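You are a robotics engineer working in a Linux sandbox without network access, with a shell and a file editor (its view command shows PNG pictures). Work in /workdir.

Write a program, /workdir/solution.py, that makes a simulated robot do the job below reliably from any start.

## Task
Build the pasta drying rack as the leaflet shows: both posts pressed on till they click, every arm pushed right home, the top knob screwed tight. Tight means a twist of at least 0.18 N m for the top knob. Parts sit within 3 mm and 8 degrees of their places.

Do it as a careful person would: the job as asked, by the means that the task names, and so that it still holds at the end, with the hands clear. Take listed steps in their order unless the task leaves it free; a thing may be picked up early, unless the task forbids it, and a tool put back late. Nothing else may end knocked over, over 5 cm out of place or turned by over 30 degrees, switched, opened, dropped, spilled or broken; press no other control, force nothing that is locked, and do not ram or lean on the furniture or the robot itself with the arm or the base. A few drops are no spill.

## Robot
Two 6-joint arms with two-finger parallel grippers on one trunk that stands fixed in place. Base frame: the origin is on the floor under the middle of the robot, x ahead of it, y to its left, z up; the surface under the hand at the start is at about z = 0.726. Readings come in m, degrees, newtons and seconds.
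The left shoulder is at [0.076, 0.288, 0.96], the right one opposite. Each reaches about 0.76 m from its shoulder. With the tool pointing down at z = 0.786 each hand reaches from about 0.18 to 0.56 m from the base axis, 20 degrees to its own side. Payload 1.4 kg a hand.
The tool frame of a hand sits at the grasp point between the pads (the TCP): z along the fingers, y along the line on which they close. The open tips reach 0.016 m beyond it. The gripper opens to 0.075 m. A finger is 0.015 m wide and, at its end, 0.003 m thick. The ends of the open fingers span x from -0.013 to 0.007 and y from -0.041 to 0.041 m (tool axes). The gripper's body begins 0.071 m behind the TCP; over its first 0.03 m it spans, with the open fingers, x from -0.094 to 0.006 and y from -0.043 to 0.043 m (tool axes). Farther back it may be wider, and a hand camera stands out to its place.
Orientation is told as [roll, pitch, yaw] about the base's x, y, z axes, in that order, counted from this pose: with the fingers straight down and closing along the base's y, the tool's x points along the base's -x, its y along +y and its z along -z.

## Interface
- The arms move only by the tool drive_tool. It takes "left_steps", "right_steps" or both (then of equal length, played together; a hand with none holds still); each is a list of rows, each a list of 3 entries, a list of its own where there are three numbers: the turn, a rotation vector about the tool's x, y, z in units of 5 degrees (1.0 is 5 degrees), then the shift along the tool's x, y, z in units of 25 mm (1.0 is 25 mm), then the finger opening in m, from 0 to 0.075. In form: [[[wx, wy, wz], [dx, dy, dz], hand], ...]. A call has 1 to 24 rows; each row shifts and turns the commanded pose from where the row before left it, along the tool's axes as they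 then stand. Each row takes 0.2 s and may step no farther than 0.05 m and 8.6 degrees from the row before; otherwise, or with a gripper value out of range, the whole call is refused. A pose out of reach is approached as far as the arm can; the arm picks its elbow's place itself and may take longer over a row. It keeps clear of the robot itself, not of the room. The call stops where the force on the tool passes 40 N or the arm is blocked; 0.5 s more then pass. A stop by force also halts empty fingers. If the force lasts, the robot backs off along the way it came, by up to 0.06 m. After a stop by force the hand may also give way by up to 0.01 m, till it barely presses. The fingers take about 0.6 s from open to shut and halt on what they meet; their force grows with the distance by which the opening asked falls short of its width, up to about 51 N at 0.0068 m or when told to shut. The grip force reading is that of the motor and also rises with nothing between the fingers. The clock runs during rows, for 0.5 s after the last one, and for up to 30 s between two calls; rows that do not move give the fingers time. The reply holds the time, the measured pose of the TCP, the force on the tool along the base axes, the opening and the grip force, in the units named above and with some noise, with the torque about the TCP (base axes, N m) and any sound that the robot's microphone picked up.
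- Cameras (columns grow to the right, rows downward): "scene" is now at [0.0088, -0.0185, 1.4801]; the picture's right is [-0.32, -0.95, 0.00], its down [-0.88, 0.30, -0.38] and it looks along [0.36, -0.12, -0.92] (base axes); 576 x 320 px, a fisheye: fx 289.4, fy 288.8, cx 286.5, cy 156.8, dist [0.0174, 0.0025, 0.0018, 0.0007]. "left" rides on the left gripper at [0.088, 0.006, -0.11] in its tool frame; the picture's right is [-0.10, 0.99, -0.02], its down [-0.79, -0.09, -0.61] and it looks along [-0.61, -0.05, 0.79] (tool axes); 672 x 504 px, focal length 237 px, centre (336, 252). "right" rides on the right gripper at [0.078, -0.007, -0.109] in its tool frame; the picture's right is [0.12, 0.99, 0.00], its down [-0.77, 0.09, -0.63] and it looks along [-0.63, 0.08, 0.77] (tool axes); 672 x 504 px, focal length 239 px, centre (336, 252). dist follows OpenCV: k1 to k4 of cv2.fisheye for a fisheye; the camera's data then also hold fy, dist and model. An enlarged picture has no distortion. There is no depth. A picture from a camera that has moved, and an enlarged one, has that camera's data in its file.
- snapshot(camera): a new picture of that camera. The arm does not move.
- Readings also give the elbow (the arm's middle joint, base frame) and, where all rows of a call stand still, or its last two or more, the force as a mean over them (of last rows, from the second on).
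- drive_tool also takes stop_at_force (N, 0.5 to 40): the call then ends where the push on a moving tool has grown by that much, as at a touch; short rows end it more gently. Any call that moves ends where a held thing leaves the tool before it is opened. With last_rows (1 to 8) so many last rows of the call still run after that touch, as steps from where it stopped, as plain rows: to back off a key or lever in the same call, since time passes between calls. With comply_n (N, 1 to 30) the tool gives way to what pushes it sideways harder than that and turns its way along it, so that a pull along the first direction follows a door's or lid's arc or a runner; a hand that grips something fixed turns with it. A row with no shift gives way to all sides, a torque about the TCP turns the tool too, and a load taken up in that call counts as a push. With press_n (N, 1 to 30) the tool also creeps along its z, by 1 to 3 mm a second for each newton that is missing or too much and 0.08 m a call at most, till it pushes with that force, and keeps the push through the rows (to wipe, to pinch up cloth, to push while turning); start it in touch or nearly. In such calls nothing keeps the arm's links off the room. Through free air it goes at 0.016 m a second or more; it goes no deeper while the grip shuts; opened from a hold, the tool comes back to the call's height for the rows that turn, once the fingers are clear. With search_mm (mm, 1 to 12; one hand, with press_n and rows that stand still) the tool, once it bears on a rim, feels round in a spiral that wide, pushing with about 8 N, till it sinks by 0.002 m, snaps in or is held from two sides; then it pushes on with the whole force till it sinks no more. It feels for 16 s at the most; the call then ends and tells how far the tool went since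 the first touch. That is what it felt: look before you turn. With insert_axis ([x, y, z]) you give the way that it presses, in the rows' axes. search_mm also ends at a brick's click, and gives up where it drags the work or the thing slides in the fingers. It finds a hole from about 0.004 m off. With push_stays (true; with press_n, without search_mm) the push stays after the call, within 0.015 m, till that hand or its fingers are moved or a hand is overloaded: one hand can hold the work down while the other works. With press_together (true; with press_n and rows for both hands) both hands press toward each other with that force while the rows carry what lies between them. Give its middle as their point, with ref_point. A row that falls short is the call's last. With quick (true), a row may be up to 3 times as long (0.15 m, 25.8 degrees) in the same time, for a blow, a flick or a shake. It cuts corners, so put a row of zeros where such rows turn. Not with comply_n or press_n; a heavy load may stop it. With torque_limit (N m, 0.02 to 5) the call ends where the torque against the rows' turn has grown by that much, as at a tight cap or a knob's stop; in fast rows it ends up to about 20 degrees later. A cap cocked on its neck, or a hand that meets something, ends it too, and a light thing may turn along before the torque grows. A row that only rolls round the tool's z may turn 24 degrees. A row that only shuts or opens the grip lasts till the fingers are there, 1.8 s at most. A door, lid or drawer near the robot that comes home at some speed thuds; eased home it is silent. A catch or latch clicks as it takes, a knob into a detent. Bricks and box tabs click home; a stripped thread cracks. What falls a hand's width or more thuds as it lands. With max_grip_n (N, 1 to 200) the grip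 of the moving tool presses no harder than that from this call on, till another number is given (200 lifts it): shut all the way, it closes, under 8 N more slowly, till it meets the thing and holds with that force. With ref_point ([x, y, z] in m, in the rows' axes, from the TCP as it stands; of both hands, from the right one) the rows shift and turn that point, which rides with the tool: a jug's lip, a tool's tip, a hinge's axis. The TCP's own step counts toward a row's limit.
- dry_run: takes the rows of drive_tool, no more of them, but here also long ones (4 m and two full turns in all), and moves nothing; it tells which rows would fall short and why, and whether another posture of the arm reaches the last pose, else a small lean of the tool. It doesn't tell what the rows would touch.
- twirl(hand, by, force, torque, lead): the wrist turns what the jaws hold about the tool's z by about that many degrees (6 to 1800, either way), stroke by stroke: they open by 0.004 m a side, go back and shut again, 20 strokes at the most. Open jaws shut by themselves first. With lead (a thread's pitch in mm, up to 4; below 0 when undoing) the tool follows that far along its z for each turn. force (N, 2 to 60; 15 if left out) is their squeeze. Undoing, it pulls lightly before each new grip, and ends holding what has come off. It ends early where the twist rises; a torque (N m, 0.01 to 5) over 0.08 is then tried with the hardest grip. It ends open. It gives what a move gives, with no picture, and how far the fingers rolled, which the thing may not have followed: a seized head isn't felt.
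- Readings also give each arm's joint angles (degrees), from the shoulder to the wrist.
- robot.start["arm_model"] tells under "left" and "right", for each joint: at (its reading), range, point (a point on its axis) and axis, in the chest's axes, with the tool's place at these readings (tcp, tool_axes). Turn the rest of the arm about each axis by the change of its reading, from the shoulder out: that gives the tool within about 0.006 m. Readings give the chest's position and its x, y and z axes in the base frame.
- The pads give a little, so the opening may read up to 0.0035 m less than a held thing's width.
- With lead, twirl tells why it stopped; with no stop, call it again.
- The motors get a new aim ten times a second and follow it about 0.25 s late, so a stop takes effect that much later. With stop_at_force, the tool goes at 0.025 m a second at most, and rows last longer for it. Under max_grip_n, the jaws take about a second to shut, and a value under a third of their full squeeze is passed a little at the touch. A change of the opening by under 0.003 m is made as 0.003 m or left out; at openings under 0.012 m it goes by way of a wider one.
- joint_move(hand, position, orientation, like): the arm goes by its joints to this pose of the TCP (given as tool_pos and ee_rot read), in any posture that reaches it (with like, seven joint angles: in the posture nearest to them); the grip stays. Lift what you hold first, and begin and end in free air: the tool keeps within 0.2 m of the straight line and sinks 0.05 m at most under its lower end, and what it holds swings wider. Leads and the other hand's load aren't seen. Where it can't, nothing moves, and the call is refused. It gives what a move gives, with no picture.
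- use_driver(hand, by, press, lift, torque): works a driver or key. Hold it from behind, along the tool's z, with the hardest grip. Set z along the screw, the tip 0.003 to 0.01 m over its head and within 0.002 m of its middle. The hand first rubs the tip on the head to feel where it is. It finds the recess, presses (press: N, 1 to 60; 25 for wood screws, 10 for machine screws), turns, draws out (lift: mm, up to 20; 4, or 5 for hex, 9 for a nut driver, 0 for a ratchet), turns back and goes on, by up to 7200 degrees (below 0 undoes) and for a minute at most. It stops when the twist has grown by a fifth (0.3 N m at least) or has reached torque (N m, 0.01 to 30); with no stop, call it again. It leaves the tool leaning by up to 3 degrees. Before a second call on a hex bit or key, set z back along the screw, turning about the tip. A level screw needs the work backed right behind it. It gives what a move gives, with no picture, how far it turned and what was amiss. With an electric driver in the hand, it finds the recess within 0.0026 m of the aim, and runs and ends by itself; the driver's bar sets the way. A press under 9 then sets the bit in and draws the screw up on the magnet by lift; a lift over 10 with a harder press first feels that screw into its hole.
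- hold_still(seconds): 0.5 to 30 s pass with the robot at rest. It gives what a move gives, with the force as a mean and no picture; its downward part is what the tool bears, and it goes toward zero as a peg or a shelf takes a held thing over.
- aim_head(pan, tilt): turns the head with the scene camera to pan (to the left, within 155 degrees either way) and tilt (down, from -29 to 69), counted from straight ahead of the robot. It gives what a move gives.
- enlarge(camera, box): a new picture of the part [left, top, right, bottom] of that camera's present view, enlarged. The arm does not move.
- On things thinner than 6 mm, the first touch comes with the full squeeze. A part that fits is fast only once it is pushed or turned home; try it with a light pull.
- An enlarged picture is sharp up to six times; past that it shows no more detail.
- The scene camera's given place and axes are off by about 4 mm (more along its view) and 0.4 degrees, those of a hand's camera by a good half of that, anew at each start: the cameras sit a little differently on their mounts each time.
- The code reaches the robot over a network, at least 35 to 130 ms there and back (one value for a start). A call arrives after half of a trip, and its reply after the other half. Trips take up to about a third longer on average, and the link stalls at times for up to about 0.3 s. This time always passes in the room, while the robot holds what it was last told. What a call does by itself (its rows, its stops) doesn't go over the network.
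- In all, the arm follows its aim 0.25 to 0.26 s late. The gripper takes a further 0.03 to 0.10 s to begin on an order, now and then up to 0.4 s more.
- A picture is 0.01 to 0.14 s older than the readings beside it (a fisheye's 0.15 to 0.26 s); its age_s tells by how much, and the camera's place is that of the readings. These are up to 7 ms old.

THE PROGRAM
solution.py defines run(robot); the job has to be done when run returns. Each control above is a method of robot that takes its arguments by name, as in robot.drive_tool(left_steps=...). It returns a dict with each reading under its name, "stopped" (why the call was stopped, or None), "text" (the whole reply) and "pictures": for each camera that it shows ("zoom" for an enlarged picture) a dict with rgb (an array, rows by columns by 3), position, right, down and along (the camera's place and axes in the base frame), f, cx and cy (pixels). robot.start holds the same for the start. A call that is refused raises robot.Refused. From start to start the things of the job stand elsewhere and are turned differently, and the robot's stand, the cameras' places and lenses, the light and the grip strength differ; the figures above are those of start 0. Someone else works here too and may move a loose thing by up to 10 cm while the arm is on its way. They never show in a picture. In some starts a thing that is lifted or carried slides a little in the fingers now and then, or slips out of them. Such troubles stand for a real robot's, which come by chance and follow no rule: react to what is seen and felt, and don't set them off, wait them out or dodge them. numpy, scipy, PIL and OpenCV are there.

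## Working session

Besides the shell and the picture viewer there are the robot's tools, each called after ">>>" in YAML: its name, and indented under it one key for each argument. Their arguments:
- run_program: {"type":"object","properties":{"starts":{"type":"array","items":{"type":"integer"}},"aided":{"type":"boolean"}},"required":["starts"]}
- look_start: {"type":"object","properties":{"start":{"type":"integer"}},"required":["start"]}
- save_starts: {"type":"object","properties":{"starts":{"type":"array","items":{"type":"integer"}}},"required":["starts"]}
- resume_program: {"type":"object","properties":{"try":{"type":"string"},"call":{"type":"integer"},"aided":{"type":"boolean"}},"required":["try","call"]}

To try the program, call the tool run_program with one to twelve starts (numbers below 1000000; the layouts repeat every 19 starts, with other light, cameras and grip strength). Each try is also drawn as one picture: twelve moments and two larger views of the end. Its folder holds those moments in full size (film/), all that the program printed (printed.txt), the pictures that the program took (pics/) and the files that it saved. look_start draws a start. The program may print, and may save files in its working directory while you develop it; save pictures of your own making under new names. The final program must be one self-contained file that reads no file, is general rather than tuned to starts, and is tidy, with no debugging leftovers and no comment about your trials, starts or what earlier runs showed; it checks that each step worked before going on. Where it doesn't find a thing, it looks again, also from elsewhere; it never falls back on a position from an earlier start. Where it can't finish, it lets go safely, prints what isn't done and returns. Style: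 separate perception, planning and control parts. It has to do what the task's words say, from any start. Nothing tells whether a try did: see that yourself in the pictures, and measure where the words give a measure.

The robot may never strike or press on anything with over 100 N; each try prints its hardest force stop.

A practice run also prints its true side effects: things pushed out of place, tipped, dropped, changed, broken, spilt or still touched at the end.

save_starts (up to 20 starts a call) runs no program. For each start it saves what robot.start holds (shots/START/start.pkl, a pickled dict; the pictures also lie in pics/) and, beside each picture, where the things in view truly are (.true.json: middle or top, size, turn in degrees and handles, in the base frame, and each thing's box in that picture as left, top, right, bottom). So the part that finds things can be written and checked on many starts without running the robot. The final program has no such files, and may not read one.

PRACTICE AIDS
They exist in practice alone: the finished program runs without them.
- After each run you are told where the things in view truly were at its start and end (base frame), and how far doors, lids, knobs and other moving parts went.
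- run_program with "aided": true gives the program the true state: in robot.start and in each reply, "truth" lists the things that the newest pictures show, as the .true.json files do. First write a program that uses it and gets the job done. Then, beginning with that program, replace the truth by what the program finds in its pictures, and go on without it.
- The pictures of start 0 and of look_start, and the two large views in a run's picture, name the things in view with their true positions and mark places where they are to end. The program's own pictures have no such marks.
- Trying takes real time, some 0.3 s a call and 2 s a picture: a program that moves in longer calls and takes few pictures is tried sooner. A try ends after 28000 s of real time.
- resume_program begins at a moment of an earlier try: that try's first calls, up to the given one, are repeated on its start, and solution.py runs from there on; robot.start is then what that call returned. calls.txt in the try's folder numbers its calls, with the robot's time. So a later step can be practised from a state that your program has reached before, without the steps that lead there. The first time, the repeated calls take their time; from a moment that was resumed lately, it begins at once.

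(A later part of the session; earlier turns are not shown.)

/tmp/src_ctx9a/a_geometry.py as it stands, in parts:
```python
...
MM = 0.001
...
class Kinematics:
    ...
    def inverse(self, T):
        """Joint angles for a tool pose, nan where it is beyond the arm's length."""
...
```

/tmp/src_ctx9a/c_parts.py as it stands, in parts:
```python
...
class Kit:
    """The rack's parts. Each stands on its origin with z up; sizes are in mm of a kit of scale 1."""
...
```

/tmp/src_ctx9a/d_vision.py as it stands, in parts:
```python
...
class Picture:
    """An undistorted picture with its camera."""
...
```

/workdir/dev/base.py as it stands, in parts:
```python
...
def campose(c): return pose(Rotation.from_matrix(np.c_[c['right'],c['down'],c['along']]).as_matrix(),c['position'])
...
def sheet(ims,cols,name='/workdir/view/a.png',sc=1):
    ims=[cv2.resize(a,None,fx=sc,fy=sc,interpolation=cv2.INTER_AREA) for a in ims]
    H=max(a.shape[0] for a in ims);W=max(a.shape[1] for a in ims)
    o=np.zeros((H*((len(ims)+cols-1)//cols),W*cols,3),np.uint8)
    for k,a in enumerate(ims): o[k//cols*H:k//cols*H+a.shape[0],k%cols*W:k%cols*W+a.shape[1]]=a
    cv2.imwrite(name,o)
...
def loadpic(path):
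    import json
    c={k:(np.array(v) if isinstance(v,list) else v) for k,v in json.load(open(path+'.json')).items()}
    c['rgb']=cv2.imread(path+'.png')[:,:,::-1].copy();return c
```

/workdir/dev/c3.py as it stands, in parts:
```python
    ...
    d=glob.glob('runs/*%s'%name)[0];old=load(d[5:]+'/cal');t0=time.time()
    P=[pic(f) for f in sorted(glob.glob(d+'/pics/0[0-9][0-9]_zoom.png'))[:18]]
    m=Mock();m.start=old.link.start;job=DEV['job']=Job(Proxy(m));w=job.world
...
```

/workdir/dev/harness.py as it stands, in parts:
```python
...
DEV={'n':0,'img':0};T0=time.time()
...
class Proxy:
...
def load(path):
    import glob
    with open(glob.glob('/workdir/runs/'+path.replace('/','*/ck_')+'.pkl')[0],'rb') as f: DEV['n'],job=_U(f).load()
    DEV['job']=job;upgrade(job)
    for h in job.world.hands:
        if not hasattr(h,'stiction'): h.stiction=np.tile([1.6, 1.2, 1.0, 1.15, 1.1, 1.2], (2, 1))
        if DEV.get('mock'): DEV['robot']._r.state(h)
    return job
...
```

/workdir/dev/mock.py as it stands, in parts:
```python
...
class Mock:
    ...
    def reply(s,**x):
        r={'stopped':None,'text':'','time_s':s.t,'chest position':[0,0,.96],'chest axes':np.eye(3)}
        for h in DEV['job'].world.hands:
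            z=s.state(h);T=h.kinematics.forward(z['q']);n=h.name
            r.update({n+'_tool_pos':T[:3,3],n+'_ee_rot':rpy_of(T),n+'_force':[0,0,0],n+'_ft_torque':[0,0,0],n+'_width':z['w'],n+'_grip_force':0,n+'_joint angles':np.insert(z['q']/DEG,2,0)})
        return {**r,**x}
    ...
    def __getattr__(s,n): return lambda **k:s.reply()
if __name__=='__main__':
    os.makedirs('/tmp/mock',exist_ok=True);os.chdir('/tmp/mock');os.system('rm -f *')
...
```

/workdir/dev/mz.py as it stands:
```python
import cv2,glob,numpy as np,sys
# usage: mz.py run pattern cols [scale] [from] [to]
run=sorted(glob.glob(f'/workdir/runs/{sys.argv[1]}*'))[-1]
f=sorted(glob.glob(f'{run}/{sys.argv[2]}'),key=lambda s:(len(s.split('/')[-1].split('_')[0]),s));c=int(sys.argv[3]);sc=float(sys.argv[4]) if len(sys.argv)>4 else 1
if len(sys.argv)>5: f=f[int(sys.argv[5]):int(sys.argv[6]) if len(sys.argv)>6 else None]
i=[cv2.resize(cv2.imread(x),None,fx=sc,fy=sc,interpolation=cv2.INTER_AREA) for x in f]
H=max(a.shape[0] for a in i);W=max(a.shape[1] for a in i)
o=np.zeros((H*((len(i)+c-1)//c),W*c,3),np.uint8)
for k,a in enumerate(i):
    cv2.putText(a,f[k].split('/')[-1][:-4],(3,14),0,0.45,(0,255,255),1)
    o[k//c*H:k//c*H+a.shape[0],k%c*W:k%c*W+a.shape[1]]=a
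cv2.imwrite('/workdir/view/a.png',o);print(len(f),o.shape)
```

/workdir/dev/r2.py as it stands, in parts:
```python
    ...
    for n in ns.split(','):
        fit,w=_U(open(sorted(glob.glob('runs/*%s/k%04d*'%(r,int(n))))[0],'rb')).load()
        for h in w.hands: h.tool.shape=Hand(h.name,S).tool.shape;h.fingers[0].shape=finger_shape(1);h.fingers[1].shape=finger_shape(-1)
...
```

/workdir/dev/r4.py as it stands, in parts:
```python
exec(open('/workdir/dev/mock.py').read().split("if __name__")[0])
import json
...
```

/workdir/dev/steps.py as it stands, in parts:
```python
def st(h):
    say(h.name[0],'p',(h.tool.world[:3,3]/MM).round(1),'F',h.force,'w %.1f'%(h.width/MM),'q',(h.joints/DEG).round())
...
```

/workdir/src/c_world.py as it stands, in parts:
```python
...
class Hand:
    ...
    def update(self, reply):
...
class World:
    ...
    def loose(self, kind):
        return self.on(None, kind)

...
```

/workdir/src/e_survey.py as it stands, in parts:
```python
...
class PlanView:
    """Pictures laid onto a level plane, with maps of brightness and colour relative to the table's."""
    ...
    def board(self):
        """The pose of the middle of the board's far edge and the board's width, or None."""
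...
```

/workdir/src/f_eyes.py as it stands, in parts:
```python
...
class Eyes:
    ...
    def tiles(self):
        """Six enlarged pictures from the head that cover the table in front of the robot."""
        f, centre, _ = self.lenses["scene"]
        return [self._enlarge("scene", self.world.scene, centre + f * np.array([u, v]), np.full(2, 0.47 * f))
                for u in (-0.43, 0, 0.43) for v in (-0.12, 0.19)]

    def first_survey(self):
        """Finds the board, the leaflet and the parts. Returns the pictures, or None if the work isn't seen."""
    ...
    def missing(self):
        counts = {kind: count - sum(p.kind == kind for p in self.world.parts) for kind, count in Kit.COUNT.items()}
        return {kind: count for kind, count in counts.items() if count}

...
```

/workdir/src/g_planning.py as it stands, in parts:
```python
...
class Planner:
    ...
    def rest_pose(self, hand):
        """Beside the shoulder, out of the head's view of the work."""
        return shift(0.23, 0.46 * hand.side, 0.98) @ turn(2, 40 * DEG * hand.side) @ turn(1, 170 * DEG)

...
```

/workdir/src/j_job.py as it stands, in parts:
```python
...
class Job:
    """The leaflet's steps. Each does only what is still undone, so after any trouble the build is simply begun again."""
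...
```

>>> run_program:
  starts: [190,191,192,193,194,195,197,198,199,200,206,208]

```text
start 190: the program ran to its end; ended at 1987 s after 1197 calls; force stops 0; side effects: none; picture: runs/050_start190/film.png
truly, at the start (base frame, m): rack foot middle [0.36, -0.001, 0.751], turned -114.0 degrees; six-sided hub middle [0.606, -0.023, 0.743], turned -156.0 degrees; drying arm middle [0.446, 0.141, 0.749], turned 167.0 degrees; drying arm middle [0.455, 0.178, 0.749], turned 167.0 degrees; drying arm middle [0.464, 0.216, 0.749], turned 167.0 degrees; drying arm middle [0.473, 0.254, 0.749], turned 167.0 degrees; drying arm middle [0.482, 0.292, 0.749], turned 167.0 degrees; drying arm middle [0.491, 0.329, 0.749], turned 167.0 degrees; six-sided hub middle [0.503, -0.329, 0.747], turned -67.0 degrees; drying arm middle [0.377, -0.147, 0.749], turned 167.0 degrees; drying arm middle [0.368, -0.185, 0.749], turned 167.0 degrees; drying arm middle [0.359, -0.222, 0.749], turned 167.0 degrees; drying arm middle [0.35, -0.26, 0.749], turned 167.0 degrees; drying arm middle [0.341, -0.298, 0.749], turned 167.0 degrees; drying arm middle [0.332, -0.336, 0.749], turned 167.0 degrees; long post middle [0.524, -0.03, 0.748], turned 167.0 degrees
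truly, at the end (base frame, m): rack foot middle [0.327, 0.009, 0.751], turned -83.0 degrees; six-sided hub middle [0.327, 0.009, 0.904], turned -25.0 degrees; drying arm middle [0.321, 0.089, 0.91], turned 94.0 degrees; drying arm middle [0.254, 0.043, 0.909], turned 155.0 degrees; drying arm middle [0.261, -0.036, 0.909], turned -146.0 degrees; drying arm middle [0.247, 0.009, 0.971], turned -180.0 degrees; drying arm middle [0.288, -0.061, 0.971], turned -120.0 degrees; drying arm middle [0.369, -0.06, 0.971], turned -59.0 degrees; six-sided hub middle [0.327, 0.009, 0.965], turned 121.0 degrees; drying arm middle [0.333, -0.071, 0.91], turned -86.0 degrees; drying arm middle [0.4, -0.025, 0.91], turned -25.0 degrees; drying arm middle [0.394, 0.055, 0.91], turned 34.0 degrees; drying arm middle [0.408, 0.01, 0.971], turned 0.0 degrees; drying arm middle [0.367, 0.079, 0.971], turned 60.0 degrees; drying arm middle [0.284, 0.077, 0.97], turned 123.0 degrees; long post middle [0.327, 0.009, 0.84], turned -87.0 degrees
#452 Trouble: the short post isn't where it was
#1197 undone:

start 191: the program ran to its end; ended at 416 s after 276 calls; force stops 0; side effects: rack arm0 is still touched; picture: runs/050_start191/film.png
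truly, at the start (base frame, m): rack foot middle [0.348, -0.105, 0.759], turned 73.0 degrees; six-sided hub middle [0.53, -0.269, 0.751], turned -111.0 degrees; drying arm middle [0.398, -0.022, 0.757], turned 163.0 degrees; drying arm middle [0.409, 0.016, 0.757], turned 163.0 degrees; drying arm middle [0.421, 0.053, 0.757], turned 163.0 degrees; drying arm middle [0.432, 0.091, 0.757], turned -16.0 degrees; drying arm middle [0.443, 0.129, 0.757], turned 163.0 degrees; drying arm middle [0.454, 0.166, 0.757], turned 163.0 degrees; six-sided hub middle [0.42, -0.497, 0.755], turned -42.0 degrees; drying arm middle [0.313, -0.308, 0.757], turned 163.0 degrees; drying arm middle [0.302, -0.346, 0.757], turned 163.0 degrees; drying arm middle [0.296, -0.37, 0.757], turned 163.0 degrees; drying arm middle [0.279, -0.421, 0.757], turned 163.0 degrees; drying arm middle [0.268, -0.459, 0.757], turned -16.0 degrees; drying arm middle [0.257, -0.496, 0.757], turned 163.0 degrees; long post middle [0.468, -0.198, 0.756], turned -16.0 degrees
truly, at the end (base frame, m): rack foot middle [0.324, -0.138, 0.759], turned 122.0 degrees; six-sided hub middle [0.324, -0.138, 0.914], turned -50.0 degrees; drying arm middle [0.366, -0.025, 0.934], turned 68.0 degrees; drying arm middle [0.409, 0.016, 0.757], turned 163.0 degrees; drying arm middle [0.421, 0.053, 0.757], turned 163.0 degrees; drying arm middle [0.432, 0.091, 0.757], turned -16.0 degrees; drying arm middle [0.443, 0.129, 0.757], turned 163.0 degrees; drying arm middle [0.454, 0.166, 0.757], turned 163.0 degrees; six-sided hub middle [0.42, -0.497, 0.755], turned -42.0 degrees; drying arm middle [0.311, -0.308, 0.757], turned 164.0 degrees; drying arm middle [0.302, -0.346, 0.757], turned 163.0 degrees; drying arm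 middle [0.296, -0.37, 0.757], turned 163.0 degrees; drying arm middle [0.279, -0.421, 0.757], turned 163.0 degrees; drying arm middle [0.268, -0.459, 0.757], turned -16.0 degrees; drying arm middle [0.257, -0.496, 0.757], turned 163.0 degrees; long post middle [0.324, -0.138, 0.85], turned 126.0 degrees
#123 Trouble: stopped in row 8 (right hand): the held thing left the tool; the commanded pose is now the measured one
#229 Trouble: the arm and its seat aren't both seen
#255 Trouble: the arm and its seat aren't both seen
#257 Trouble: there is no place for the arm
#258 Trouble: there is no place for the arm
#259 Trouble: there is no place for the arm
#260 Trouble: there is no place for the arm
#261 Trouble: there is no place for the arm
#276 undone: 1 x hub, 12 x arm, 1 x short post, 1 x knob

start 192: the program ran to its end; ended at 1738 s after 1150 calls; force stops 0; side effects: none; picture: runs/050_start192/film.png
truly, at the start (base frame, m): rack foot middle [0.304, 0.129, 0.752], turned -24.0 degrees; six-sided hub middle [0.389, 0.441, 0.748], turned -113.0 degrees; drying arm middle [0.287, 0.302, 0.75], turned -161.0 degrees; drying arm middle [0.274, 0.339, 0.75], turned -161.0 degrees; drying arm middle [0.262, 0.377, 0.75], turned -161.0 degrees; drying arm middle [0.249, 0.414, 0.75], turned -161.0 degrees; drying arm middle [0.236, 0.451, 0.75], turned -161.0 degrees; drying arm middle [0.223, 0.488, 0.75], turned -161.0 degrees; six-sided hub middle [0.552, -0.066, 0.748], turned 59.0 degrees; drying arm middle [0.385, 0.02, 0.75], turned -161.0 degrees; drying arm middle [0.397, -0.017, 0.75], turned -161.0 degrees; drying arm middle [0.41, -0.055, 0.75], turned -161.0 degrees; drying arm middle [0.423, -0.092, 0.75], turned -161.0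 degrees; drying arm middle [0.447, -0.125, 0.75], turned 19.0 degrees; drying arm middle [0.449, -0.166, 0.75], turned -161.0 degrees; long post middle [0.446, 0.199, 0.749], turned 19.0 degrees
truly, at the end (base frame, m): rack foot middle [0.322, 0.153, 0.752], turned -163.0 degrees; six-sided hub middle [0.322, 0.153, 0.907], turned 18.0 degrees; drying arm middle [0.38, 0.096, 0.912], turned -45.0 degrees; drying arm middle [0.305, 0.073, 0.912], turned 78.0 degrees; drying arm middle [0.244, 0.128, 0.913], turned 18.0 degrees; drying arm middle [0.249, 0.414, 0.75], turned -161.0 degrees; drying arm middle [0.271, 0.089, 0.975], turned 51.0 degrees; drying arm middle [0.241, 0.165, 0.975], turned -9.0 degrees; six-sided hub middle [0.322, 0.153, 0.969], turned 172.0 degrees; drying arm middle [0.262, 0.208, 0.912], turned 138.0 degrees; drying arm middle [0.339, 0.233, 0.913], turned 77.0 degrees; drying arm middle [0.399, 0.178, 0.912], turned 18.0 degrees; drying arm middle [0.374, 0.216, 0.975], turned 50.0 degrees; drying arm middle [0.403, 0.143, 0.974], turned -6.0 degrees; drying arm middle [0.45, -0.166, 0.75], turned -161.0 degrees; long post middle [0.322, 0.153, 0.843], turned 139.0 degrees
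#218 Trouble: stopped in row 5 (left hand): the arm was blocked (arm near the other arm); the commanded pose is now the measured one
#457 Trouble: the short post isn't where it was
#697 Trouble: the short post doesn't go in
#988 Trouble: the rack isn't as it was
#1114 Trouble: there is no arm that can be taken
#1120 Trouble: there is no arm that can be taken
#1126 Trouble: there is no arm that can be taken
#1132 Trouble: there is no arm that can be taken
#1138 Trouble: there is no arm that can be taken
#1144 Trouble: there is no arm that can be taken
#1150 Trouble: there is no arm that can be taken
#1150 undone: 2 x arm, 1 x knob

start 193: the program ran to its end; ended at 1940 s after 1234 calls; force stops 0; side effects: none; picture: runs/050_start193/film.png
truly, at the start (base frame, m): rack foot middle [0.268, -0.024, 0.756], turned 29.0 degrees; six-sided hub middle [0.564, 0.165, 0.752], turned 67.0 degrees; drying arm middle [0.37, 0.075, 0.754], turned 166.0 degrees; drying arm middle [0.392, 0.112, 0.754], turned 166.0 degrees; drying arm middle [0.39, 0.155, 0.754], turned 166.0 degrees; drying arm middle [0.4, 0.195, 0.754], turned 166.0 degrees; drying arm middle [0.41, 0.235, 0.754], turned 165.0 degrees; drying arm middle [0.42, 0.276, 0.754], turned -14.0 degrees; six-sided hub middle [0.452, -0.411, 0.748], turned -8.0 degrees; drying arm middle [0.293, -0.231, 0.754], turned 166.0 degrees; drying arm middle [0.283, -0.272, 0.754], turned 166.0 degrees; drying arm middle [0.273, -0.312, 0.754], turned 166.0 degrees; drying arm middle [0.262, -0.352, 0.754], turned 166.0 degrees; drying arm middle [0.252, -0.392, 0.754], turned 166.0 degrees; drying arm middle [0.242, -0.432, 0.754], turned 166.0 degrees; long post middle [0.452, -0.108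, 0.752], turned 166.0 degrees
truly, at the end (base frame, m): rack foot middle [0.329, -0.071, 0.756], turned -101.0 degrees; six-sided hub middle [0.329, -0.071, 0.919], turned 137.0 degrees; drying arm middle [0.309, -0.155, 0.926], turned -103.0 degrees; drying arm middle [0.247, -0.096, 0.925], turned -163.0 degrees; drying arm middle [0.266, -0.012, 0.926], turned 136.0 degrees; drying arm middle [0.245, -0.052, 0.991], turned 167.0 degrees; drying arm middle [0.304, 0.011, 0.991], turned 107.0 degrees; drying arm middle [0.386, -0.007, 0.991], turned -132.0 degrees; six-sided hub middle [0.329, -0.071, 0.985], turned 108.0 degrees; drying arm middle [0.348, 0.013, 0.924], turned -103.0 degrees; drying arm middle [0.411, -0.046, 0.926], turned -164.0 degrees; drying arm middle [0.391, -0.13, 0.926], turned 136.0 degrees; drying arm middle [0.412, -0.09, 0.991], turned 167.0 degrees; drying arm middle [0.354, -0.153, 0.991], turned 107.0 degrees; drying arm middle [0.271, -0.134, 0.99], turned 47.0 degrees; long post middle [0.329, -0.071, 0.851], turned 76.0 degrees
#1234 undone:

start 194: the program ran to its end; ended at 1938 s after 1240 calls; force stops 0; side effects: none; picture: runs/050_start194/film.png
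truly, at the start (base frame, m): rack foot middle [0.251, -0.113, 0.756], turned 86.0 degrees; six-sided hub middle [0.502, 0.149, 0.752], turned 141.0 degrees; drying arm middle [0.329, 0.032, 0.754], turned 170.0 degrees; drying arm middle [0.347, 0.069, 0.754], turned 170.0 degrees; drying arm middle [0.339, 0.095, 0.754], turned 170.0 degrees; drying arm middle [0.35, 0.149, 0.754], turned 170.0 degrees; drying arm middle [0.358, 0.187, 0.754], turned 170.0 degrees; drying arm middle [0.365, 0.226, 0.754], turned 170.0 degrees; six-sided hub middle [0.404, -0.467, 0.752], turned -119.0 degrees; drying arm middle [0.274, -0.264, 0.754], turned 170.0 degrees; drying arm middle [0.267, -0.303, 0.754], turned 170.0 degrees; drying arm middle [0.26, -0.342, 0.754], turned -11.0 degrees; drying arm middle [0.253, -0.381, 0.754], turned 170.0 degrees; drying arm middle [0.245, -0.42, 0.754], turned 170.0 degrees; drying arm middle [0.238, -0.458, 0.754], turned 170.0 degrees; long post middle [0.418, -0.137, 0.753], turned 169.0 degrees
truly, at the end (base frame, m): rack foot middle [0.293, -0.113, 0.756], turned -156.0 degrees; six-sided hub middle [0.293, -0.113, 0.912], turned 145.0 degrees; drying arm middle [0.219, -0.149, 0.918], turned -154.0 degrees; drying arm middle [0.225, -0.067, 0.917], turned 145.0 degrees; drying arm middle [0.299, -0.032, 0.917], turned 85.0 degrees; drying arm middle [0.263, -0.037, 0.98], turned 111.0 degrees; drying arm middle [0.343, -0.049, 0.98], turned 52.0 degrees; drying arm middle [0.374, -0.125, 0.98], turned -8.0 degrees; six-sided hub middle [0.293, -0.113, 0.974], turned 52.0 degrees; drying arm middle [0.368, -0.08, 0.918], turned -157.0 degrees; drying arm middle [0.359, -0.161, 0.918], turned 144.0 degrees; drying arm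 middle [0.284, -0.195, 0.918], turned -96.0 degrees; drying arm middle [0.322, -0.19, 0.979], turned 110.0 degrees; drying arm middle [0.241, -0.177, 0.979], turned 51.0 degrees; drying arm middle [0.212, -0.1, 0.979], turned -10.0 degrees; long post middle [0.293, -0.113, 0.847], turned -158.0 degrees
#194 Trouble: the knob isn't where it was
#583 Trouble: stopped in row 7 (right hand): the held thing left the tool; the commanded pose is now the measured one
#1240 undone:

start 195: the program ran to its end; ended at 1872 s after 1178 calls; force stops 0; side effects: none; picture: runs/050_start195/film.png
truly, at the start (base frame, m): rack foot middle [0.35, 0.126, 0.741], turned -168.0 degrees; six-sided hub middle [0.471, 0.466, 0.737], turned 72.0 degrees; drying arm middle [0.361, 0.275, 0.739], turned -166.0 degrees; drying arm middle [0.351, 0.314, 0.739], turned -166.0 degrees; drying arm middle [0.342, 0.352, 0.739], turned -166.0 degrees; drying arm middle [0.332, 0.39, 0.739], turned -166.0 degrees; drying arm middle [0.322, 0.429, 0.739], turned -166.0 degrees; drying arm middle [0.313, 0.467, 0.739], turned -166.0 degrees; six-sided hub middle [0.687, 0.073, 0.728], turned -170.0 degrees; drying arm middle [0.434, -0.016, 0.739], turned -166.0 degrees; drying arm middle [0.443, -0.054, 0.739], turned -166.0 degrees; drying arm middle [0.453, -0.093, 0.739], turned -166.0 degrees; drying arm middle [0.462, -0.131, 0.739], turned -166.0 degrees; drying arm middle [0.472, -0.169, 0.739], turned -166.0 degrees; drying arm middle [0.481, -0.207, 0.739], turned -166.0 degrees; long post middle [0.511, 0.158, 0.738], turned -166.0 degrees
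truly, at the end (base frame, m): rack foot middle [0.363, 0.123, 0.741], turned 109.0 degrees; six-sided hub middle [0.363, 0.123, 0.959], turned -99.0 degrees; drying arm middle [0.307, 0.063, 0.902], turned -133.0 degrees; drying arm middle [0.387, 0.045, 0.902], turned -73.0 degrees; drying arm middle [0.442, 0.103, 0.902], turned -14.0 degrees; drying arm middle [0.424, 0.069, 0.964], turned -42.0 degrees; drying arm middle [0.44, 0.15, 0.964], turned 19.0 degrees; drying arm middle [0.379, 0.203, 0.964], turned 78.0 degrees; six-sided hub middle [0.363, 0.123, 0.897], turned -11.0 degrees; drying arm middle [0.418, 0.183, 0.903], turned 47.0 degrees; drying arm middle [0.338, 0.201, 0.903], turned 108.0 degrees; drying arm middle [0.283, 0.141, 0.902], turned 167.0 degrees; drying arm middle [0.3, 0.175, 0.965], turned 140.0 degrees; drying arm middle [0.286, 0.095, 0.965], turned -161.0 degrees; drying arm middle [0.348, 0.042, 0.964], turned -101.0 degrees; long post middle [0.363, 0.123, 0.832], turned 47.0 degrees
#460 Trouble: the left hand can't get there
#1178 undone:

start 197: the program ran to its end; ended at 34 s after 70 calls; force stops 0; side effects: none; picture: runs/050_start197/film.png
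truly, at the start (base frame, m): rack foot middle [0.291, -0.078, 0.747], turned 176.0 degrees; six-sided hub middle [0.49, 0.233, 0.743], turned 96.0 degrees; drying arm middle [0.308, 0.109, 0.745], turned -1.0 degrees; drying arm middle [0.309, 0.151, 0.745], turned 179.0 degrees; drying arm middle [0.309, 0.192, 0.745], turned 179.0 degrees; drying arm middle [0.31, 0.233, 0.745], turned 179.0 degrees; drying arm middle [0.31, 0.275, 0.745], turned 179.0 degrees; drying arm middle [0.311, 0.316, 0.745], turned 179.0 degrees; six-sided hub middle [0.464, -0.331, 0.743], turned 114.0 degrees; drying arm middle [0.304, -0.207, 0.745], turned -1.0 degrees; drying arm middle [0.304, -0.248, 0.745], turned 179.0 degrees; drying arm middle [0.303, -0.289, 0.745], turned 179.0 degrees; drying arm middle [0.303, -0.331, 0.745], turned 179.0 degrees; drying arm middle [0.302, -0.372, 0.745], turned 179.0 degrees; drying arm middle [0.302, -0.414, 0.745], turned 179.0 degrees; long post middle [0.429, -0.05, 0.744], turned -180.0 degrees
truly, at the end (base frame, m): rack foot middle [0.291, -0.078, 0.747], turned 176.0 degrees; six-sided hub middle [0.49, 0.233, 0.743], turned 96.0 degrees; drying arm middle [0.308, 0.109, 0.745], turned -1.0 degrees; drying arm middle [0.309, 0.151, 0.745], turned 179.0 degrees; drying arm middle [0.309, 0.192, 0.745], turned 179.0 degrees; drying arm middle [0.31, 0.233, 0.745], turned 179.0 degrees; drying arm middle [0.31, 0.275, 0.745], turned 179.0 degrees; drying arm middle [0.311, 0.316, 0.745], turned 179.0 degrees; six-sided hub middle [0.464, -0.331, 0.743], turned 114.0 degrees; drying arm middle [0.304, -0.207, 0.745], turned -1.0 degrees; drying arm middle [0.304, -0.248, 0.745], turned 179.0 degrees; drying arm middle [0.303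, -0.289, 0.745], turned 179.0 degrees; drying arm middle [0.303, -0.331, 0.745], turned 179.0 degrees; drying arm middle [0.302, -0.372, 0.745], turned 179.0 degrees; drying arm middle [0.302, -0.414, 0.745], turned 179.0 degrees; long post middle [0.429, -0.05, 0.744], turned -180.0 degrees
#10 Trouble: the board and the foot aren't seen
#20 Trouble: the board and the foot aren't seen
#30 Trouble: the board and the foot aren't seen
#40 Trouble: the board and the foot aren't seen
#50 Trouble: the board and the foot aren't seen
#60 Trouble: the board and the foot aren't seen
#70 Trouble: the board and the foot aren't seen
#70 undone: 1 x long post, 2 x hub, 12 x arm, 1 x short post, 1 x knob

start 198: the program ran to its end; ended at 2024 s after 1343 calls; force stops 0; side effects: none; picture: runs/050_start198/film.png
truly, at the start (base frame, m): rack foot middle [0.337, 0.07, 0.743], turned -85.0 degrees; six-sided hub middle [0.497, 0.373, 0.73], turned -113.0 degrees; drying arm middle [0.312, 0.225, 0.741], turned -172.0 degrees; drying arm middle [0.306, 0.264, 0.741], turned -172.0 degrees; drying arm middle [0.301, 0.303, 0.741], turned -172.0 degrees; drying arm middle [0.296, 0.341, 0.741], turned 8.0 degrees; drying arm middle [0.29, 0.38, 0.741], turned -172.0 degrees; drying arm middle [0.285, 0.419, 0.741], turned -172.0 degrees; six-sided hub middle [0.558, -0.131, 0.735], turned -15.0 degrees; drying arm middle [0.353, -0.07, 0.741], turned -172.0 degrees; drying arm middle [0.358, -0.109, 0.741], turned -172.0 degrees; drying arm middle [0.364, -0.147, 0.741], turned -172.0 degrees; drying arm middle [0.369, -0.186, 0.741], turned -172.0 degrees; drying arm middle [0.379, -0.224, 0.741], turned -172.0 degrees; drying arm middle [0.38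, -0.264, 0.741], turned -172.0 degrees; long post middle [0.447, 0.094, 0.74], turned -171.0 degrees
truly, at the end (base frame, m): rack foot middle [0.327, 0.068, 0.743], turned -17.0 degrees; six-sided hub middle [0.326, 0.068, 0.959], turned 136.0 degrees; drying arm middle [0.248, 0.087, 0.902], turned 166.0 degrees; drying arm middle [0.304, 0.146, 0.903], turned -74.0 degrees; drying arm middle [0.382, 0.127, 0.903], turned -133.0 degrees; drying arm middle [0.346, 0.147, 0.965], turned 76.0 degrees; drying arm middle [0.404, 0.091, 0.964], turned -163.0 degrees; drying arm middle [0.385, 0.012, 0.966], turned 136.0 degrees; six-sided hub middle [0.327, 0.068, 0.897], turned 47.0 degrees; drying arm middle [0.406, 0.05, 0.902], turned -13.0 degrees; drying arm middle [0.348, -0.01, 0.903], turned -75.0 degrees; drying arm middle [0.27, 0.01, 0.903], turned -135.0 degrees; drying arm middle [0.306, -0.011, 0.966], turned -105.0 degrees; drying arm middle [0.248, 0.046, 0.965], turned -164.0 degrees; drying arm middle [0.269, 0.125, 0.964], turned 135.0 degrees; long post middle [0.327, 0.068, 0.833], turned -14.0 degrees
#279 Trouble: the robot refused joint_move: it found no way there; nothing moved
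#283 Trouble: the robot refused joint_move: it found no way there; nothing moved
#581 Trouble: a pose was out of reach
#1343 undone:

start 199: the program ran to its end; ended at 2037 s after 1236 calls; force stops 0; side effects: none; picture: runs/050_start199/film.png
truly, at the start (base frame, m): rack foot middle [0.379, 0.124, 0.753], turned -2.0 degrees; six-sided hub middle [0.476, 0.52, 0.749], turned -78.0 degrees; drying arm middle [0.411, 0.289, 0.75], turned -164.0 degrees; drying arm middle [0.4, 0.328, 0.75], turned -164.0 degrees; drying arm middle [0.388, 0.367, 0.75], turned -164.0 degrees; drying arm middle [0.377, 0.407, 0.75], turned -164.0 degrees; drying arm middle [0.365, 0.446, 0.75], turned -164.0 degrees; drying arm middle [0.354, 0.486, 0.75], turned -164.0 degrees; six-sided hub middle [0.686, -0.208, 0.749], turned -15.0 degrees; drying arm middle [0.498, -0.012, 0.75], turned -164.0 degrees; drying arm middle [0.509, -0.051, 0.75], turned -164.0 degrees; drying arm middle [0.521, -0.09, 0.75], turned -164.0 degrees; drying arm middle [0.532, -0.13, 0.75], turned -164.0 degrees; drying arm middle [0.544, -0.169, 0.75], turned -164.0 degrees; drying arm middle [0.555, -0.209, 0.75], turned -164.0 degrees; long post middle [0.572, 0.172, 0.749], turned 50.0 degrees
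truly, at the end (base frame, m): rack foot middle [0.403, 0.108, 0.753], turned 111.0 degrees; six-sided hub middle [0.403, 0.108, 0.979], turned -160.0 degrees; drying arm middle [0.347, 0.043, 0.92], turned -131.0 degrees; drying arm middle [0.319, 0.123, 0.921], turned 169.0 degrees; drying arm middle [0.377, 0.189, 0.92], turned 107.0 degrees; drying arm middle [0.339, 0.164, 0.985], turned 138.0 degrees; drying arm middle [0.42, 0.191, 0.985], turned 78.0 degrees; drying arm middle [0.484, 0.133, 0.984], turned 17.0 degrees; six-sided hub middle [0.403, 0.108, 0.915], turned 110.0 degrees; drying arm middle [0.459, 0.172, 0.92], turned 49.0 degrees; drying arm middle [0.487, 0.093, 0.921], turned -10.0 degrees; drying arm middle [0.432, 0.028, 0.92], turned -70.0 degrees; drying arm middle [0.467, 0.051, 0.985], turned -42.0 degrees; drying arm middle [0.387, 0.024, 0.985], turned -101.0 degrees; drying arm middle [0.322, 0.08, 0.985], turned -161.0 degrees; long post middle [0.403, 0.108, 0.847], turned 48.0 degrees
#1236 undone:

start 200: the program ran to its end; ended at 2381 s after 1428 calls; force stops 0; side effects: none; picture: runs/050_start200/film.png
truly, at the start (base frame, m): rack foot middle [0.296, -0.091, 0.751], turned -139.0 degrees; six-sided hub middle [0.456, 0.365, 0.738], turned -89.0 degrees; drying arm middle [0.386, 0.102, 0.749], turned 178.0 degrees; drying arm middle [0.388, 0.142, 0.749], turned 178.0 degrees; drying arm middle [0.389, 0.181, 0.749], turned 178.0 degrees; drying arm middle [0.39, 0.221, 0.749], turned 178.0 degrees; drying arm middle [0.392, 0.261, 0.749], turned 178.0 degrees; drying arm middle [0.393, 0.301, 0.749], turned 178.0 degrees; six-sided hub middle [0.585, -0.322, 0.738], turned -157.0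 degrees; drying arm middle [0.375, -0.201, 0.749], turned 178.0 degrees; drying arm middle [0.374, -0.241, 0.749], turned 178.0 degrees; drying arm middle [0.373, -0.281, 0.749], turned 178.0 degrees; drying arm middle [0.371, -0.32, 0.749], turned 178.0 degrees; drying arm middle [0.37, -0.36, 0.749], turned 178.0 degrees; drying arm middle [0.366, -0.384, 0.749], turned 178.0 degrees; long post middle [0.499, -0.054, 0.748], turned 180.0 degrees
truly, at the end (base frame, m): rack foot middle [0.353, -0.031, 0.751], turned 38.0 degrees; six-sided hub middle [0.353, -0.031, 0.971], turned -110.0 degrees; drying arm middle [0.275, -0.004, 0.914], turned 161.0 degrees; drying arm middle [0.337, 0.05, 0.913], turned 101.0 degrees; drying arm middle [0.414, 0.024, 0.914], turned 42.0 degrees; drying arm middle [0.38, 0.047, 0.977], turned 70.0 degrees; drying arm middle [0.434, -0.017, 0.977], turned 9.0 degrees; drying arm middle [0.405, -0.094, 0.977], turned -50.0 degrees; six-sided hub middle [0.353, -0.031, 0.908], turned -18.0 degrees; drying arm middle [0.431, -0.058, 0.914], turned -19.0 degrees; drying arm middle [0.372, -0.111, 0.913], turned -76.0 degrees; drying arm middle [0.29, -0.085, 0.914], turned -139.0 degrees; drying arm middle [0.323, -0.108, 0.977], turned -111.0 degrees; drying arm middle [0.271, -0.044, 0.977], turned -171.0 degrees; drying arm middle [0.3, 0.033, 0.977], turned 129.0 degrees; long post middle [0.353, -0.031, 0.843], turned 158.0 degrees
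#344 Trouble: the arm doesn't go in
#522 Trouble: stopped in row 5 (left hand): the arm was blocked (arm near the other arm); the commanded pose is now the measured one
#1428 undone:

start 206: the program ran to its end; ended at 513 s after 365 calls; force stops 0; side effects: rack arm6 is still touched; picture: runs/050_start206/film.png
truly, at the start (base frame, m): rack foot middle [0.251, 0.048, 0.753], turned 20.0 degrees; six-sided hub middle [0.5, 0.338, 0.744], turned 176.0 degrees; drying arm middle [0.293, 0.197, 0.75], turned -170.0 degrees; drying arm middle [0.298, 0.248, 0.75], turned -179.0 degrees; drying arm middle [0.297, 0.289, 0.75], turned -179.0 degrees; drying arm middle [0.296, 0.33, 0.75], turned -179.0 degrees; drying arm middle [0.296, 0.371, 0.75], turned -179.0 degrees; drying arm middle [0.295, 0.413, 0.75], turned 1.0 degrees; six-sided hub middle [0.466, -0.195, 0.749], turned 63.0 degrees; drying arm middle [0.304, -0.108, 0.75], turned -179.0 degrees; drying arm middle [0.305, -0.149, 0.75], turned -179.0 degrees; drying arm middle [0.305, -0.19, 0.75], turned -179.0 degrees; drying arm middle [0.306, -0.232, 0.75], turned -179.0 degrees; drying arm middle [0.307, -0.273, 0.75], turned -179.0 degrees; drying arm middle [0.307, -0.314, 0.75], turned -179.0 degrees; long post middle [0.424, 0.051, 0.749], turned -179.0 degrees
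truly, at the end (base frame, m): rack foot middle [0.306, 0.134, 0.769], turned -85.0 degrees; six-sided hub middle [0.507, 0.338, 0.744], turned -180.0 degrees; drying arm middle [0.32, 0.253, 0.934], turned -87.0 degrees; drying arm middle [0.305, 0.249, 0.75], turned -180.0 degrees; drying arm middle [0.305, 0.29, 0.75], turned -180.0 degrees; drying arm middle [0.305, 0.331, 0.75], turned -180.0 degrees; drying arm middle [0.305, 0.372, 0.75], turned -180.0 degrees; drying arm middle [0.305, 0.414, 0.75], turned 0.0 degrees; six-sided hub middle [0.323, 0.167, 0.94], turned 152.0 degrees; drying arm middle [0.33, 0.083, 0.957], turned -85.0 degrees; drying arm middle [0.308, -0.148, 0.75], turned -180.0 degrees; drying arm middle [0.308, -0.189, 0.75], turned -180.0 degrees; drying arm middle [0.308, -0.231, 0.75], turned -180.0 degrees; drying arm middle [0.308, -0.272, 0.75], turned -180.0 degrees; drying arm middle [0.308, -0.313, 0.75], turned -180.0 degrees; long post middle [0.315, 0.152, 0.862], turned -88.0 degrees
#93 Trouble: the long post and its seat aren't both seen
#335 Trouble: the robot refused joint_move: it found no way there; nothing moved
#339 Trouble: the robot refused joint_move: it found no way there; nothing moved
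#343 Trouble: the robot refused joint_move: it found no way there; nothing moved
#347 Trouble: the robot refused joint_move: it found no way there; nothing moved
#351 Trouble: the robot refused joint_move: it found no way there; nothing moved
#355 Trouble: the robot refused joint_move: it found no way there; nothing moved
#359 Trouble: the robot refused joint_move: it found no way there; nothing moved
#365 undone: 1 x hub, 12 x arm, 1 x short post, 1 x knob

start 208: the program ran to its end; ended at 1911 s after 1158 calls; force stops 0; side effects: none; picture: runs/050_start208/film.png
truly, at the start (base frame, m): rack foot middle [0.337, -0.034, 0.754], turned 89.0 degrees; six-sided hub middle [0.511, 0.241, 0.75], turned 101.0 degrees; drying arm middle [0.372, 0.103, 0.752], turned -171.0 degrees; drying arm middle [0.366, 0.143, 0.752], turned -171.0 degrees; drying arm middle [0.36, 0.184, 0.752], turned -171.0 degrees; drying arm middle [0.353, 0.225, 0.752], turned -171.0 degrees; drying arm middle [0.347, 0.265, 0.752], turned -171.0 degrees; drying arm middle [0.34, 0.306, 0.752], turned -171.0 degrees; six-sided hub middle [0.609, -0.294, 0.75], turned -68.0 degrees; drying arm middle [0.421, -0.207, 0.752], turned -171.0 degrees; drying arm middle [0.428, -0.247, 0.752], turned 10.0 degrees; drying arm middle [0.434, -0.288, 0.752], turned -171.0 degrees; drying arm middle [0.441, -0.329, 0.752], turned -171.0 degrees; drying arm middle [0.447, -0.369, 0.752], turned -171.0 degrees; drying arm middle [0.454, -0.41, 0.752], turned -171.0 degrees; long post middle [0.518, -0.033, 0.751], turned 8.0 degrees
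truly, at the end (base frame, m): rack foot middle [0.324, -0.054, 0.754], turned -148.0 degrees; six-sided hub middle [0.324, -0.054, 0.917], turned -146.0 degrees; drying arm middle [0.252, -0.1, 0.923], turned -147.0 degrees; drying arm middle [0.247, -0.016, 0.923], turned 153.0 degrees; drying arm middle [0.319, 0.031, 0.923], turned 93.0 degrees; drying arm middle [0.282, 0.02, 0.988], turned 119.0 degrees; drying arm middle [0.366, 0.02, 0.986], turned 60.0 degrees; drying arm middle [0.409, -0.054, 0.988], turned 179.0 degrees; six-sided hub middle [0.324, -0.054, 0.982], turned 1.0 degrees; drying arm middle [0.393, -0.003, 0.922], turned 37.0 degrees; drying arm middle [0.4, -0.092, 0.922], turned 153.0 degrees; drying arm middle [0.329, -0.139, 0.923], turned -87.0 degrees; drying arm middle [0.367, -0.128, 0.988], turned -60.0 degrees; drying arm middle [0.283, -0.129, 0.988], turned -119.0 degrees; drying arm middle [0.239, -0.056, 0.986], turned -178.0 degrees; long post middle [0.324, -0.054, 0.849], turned 30.0 degrees
#1158 undone:
```

```bash
cd /workdir && cp -r src /tmp/src_run050 && python dev/mz.py 050_start197 'pics/*zoom.png' 3 0.6 0 6; ls runs/050_start197/pics | head -30 | tr '\n' ' '
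```

```text
6 (692, 1038, 3)
000_left.json 000_left.png 000_right.json 000_right.png 000_scene.json 000_scene.png 006_zoom.json 006_zoom.png 007_zoom.json 007_zoom.png 008_zoom.json 008_zoom.png 009_zoom.json 009_zoom.png 010_zoom.json 010_zoom.png 011_zoom.json 011_zoom.png 016_zoom.json 016_zoom.png 017_zoom.json 017_zoom.png 018_zoom.json 018_zoom.png 019_zoom.json 019_zoom.png 020_zoom.json 020_zoom.png 021_zoom.json 021_zoom.png 
```

View /workdir/view/a.png

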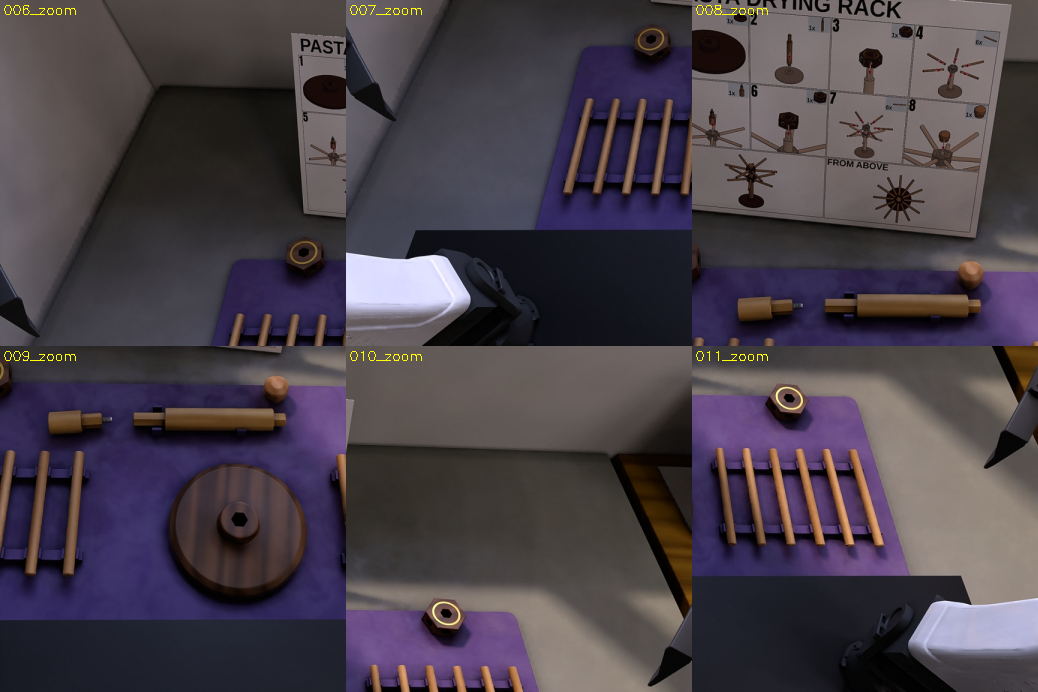

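```bash
cd /workdir && grep -n "def tone" -A8 src/d_vision.py; cat > dev/s4.py <<'EOF'
# offline first survey on a run's tiles
exec(open('/workdir/dev/mock.py').read().split("if __name__")[0])
def setup(name):
    d=glob.glob('runs/*%s'%name)[0];old=load(d[5:]+'/end')
    P=[loadpic(f[:-4]) for f in sorted(glob.glob(d+'/pics/0[0-9][0-9]_zoom.png'))[:6]]
    m=Mock();m.start=old.link.start;job=DEV['job']=Job(Proxy(m));w=job.world
    for h in w.hands:
        T=job.planner.rest_pose(h);m.st[h.name]={'T':T,'q':h.kinematics.inverse(T),'w':0.075};h.aim=T
    for h in w.hands: h.update(m.reply())
    w.head.local=campose(P[0]);job.eyes.tiles=lambda:[Picture(c,w.scene) for c in P]
    return job,w,old
if __name__=='__main__':
  for name in sys.argv[1:]:
    job,w,old=setup(name);t0=time.time();r=job.eyes.first_survey()
    print(name,r is not None,'s%.3f'%(w.kit.mm/MM),job.eyes.missing(),*['%s %.2f'%(k[:5],min([p.share for p in w.loose(k)],default=0)) for k in Kit.COUNT],'%.0fs'%(time.time()-t0),w.leaflet is not None,flush=True)
EOF
cat > /tmp/a.py <<'EOF'
exec(open('/workdir/dev/s4.py').read().split("if __name__=='__main__':\n  for")[0])
job,w,old=setup('050_start197');v=PlanView(job.eyes.tiles(),w.top);print(v.board())
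f=lambda a,s:cv2.applyColorMap(np.uint8(np.clip(128+a*s,0,255))[::-1,::-1],cv2.COLORMAP_JET)
sheet([f(v.purple,250),f(v.warm,150),f(v.light,80),f((v.purple>0.13)*1.+(v.purple>0.22),60)],2)
EOF
python /tmp/a.py
```

```text
38:def tone(rgb):
39-    """Brightness and two colour differences, logarithmic so that shade doesn't matter."""
40-    return np.log(rgb + 25) @ np.float32([[1 / 3, 1, -0.5], [1 / 3, 0, 1], [1 / 3, -1, -0.5]])
41-
42-
43-class Trace:
44-    """The edge samples of one body that one picture should show."""
45-
46-    def __init__(self, picture, body, blockers, most=260):
(array([[1.   , 0.   , 0.   , 0.5  ],
       [0.   , 1.   , 0.   , 0.082],
       [0.   , 0.   , 1.   , 0.73 ],
       [0.   , 0.   , 0.   , 1.   ]]), 1.0679999589920044)
```

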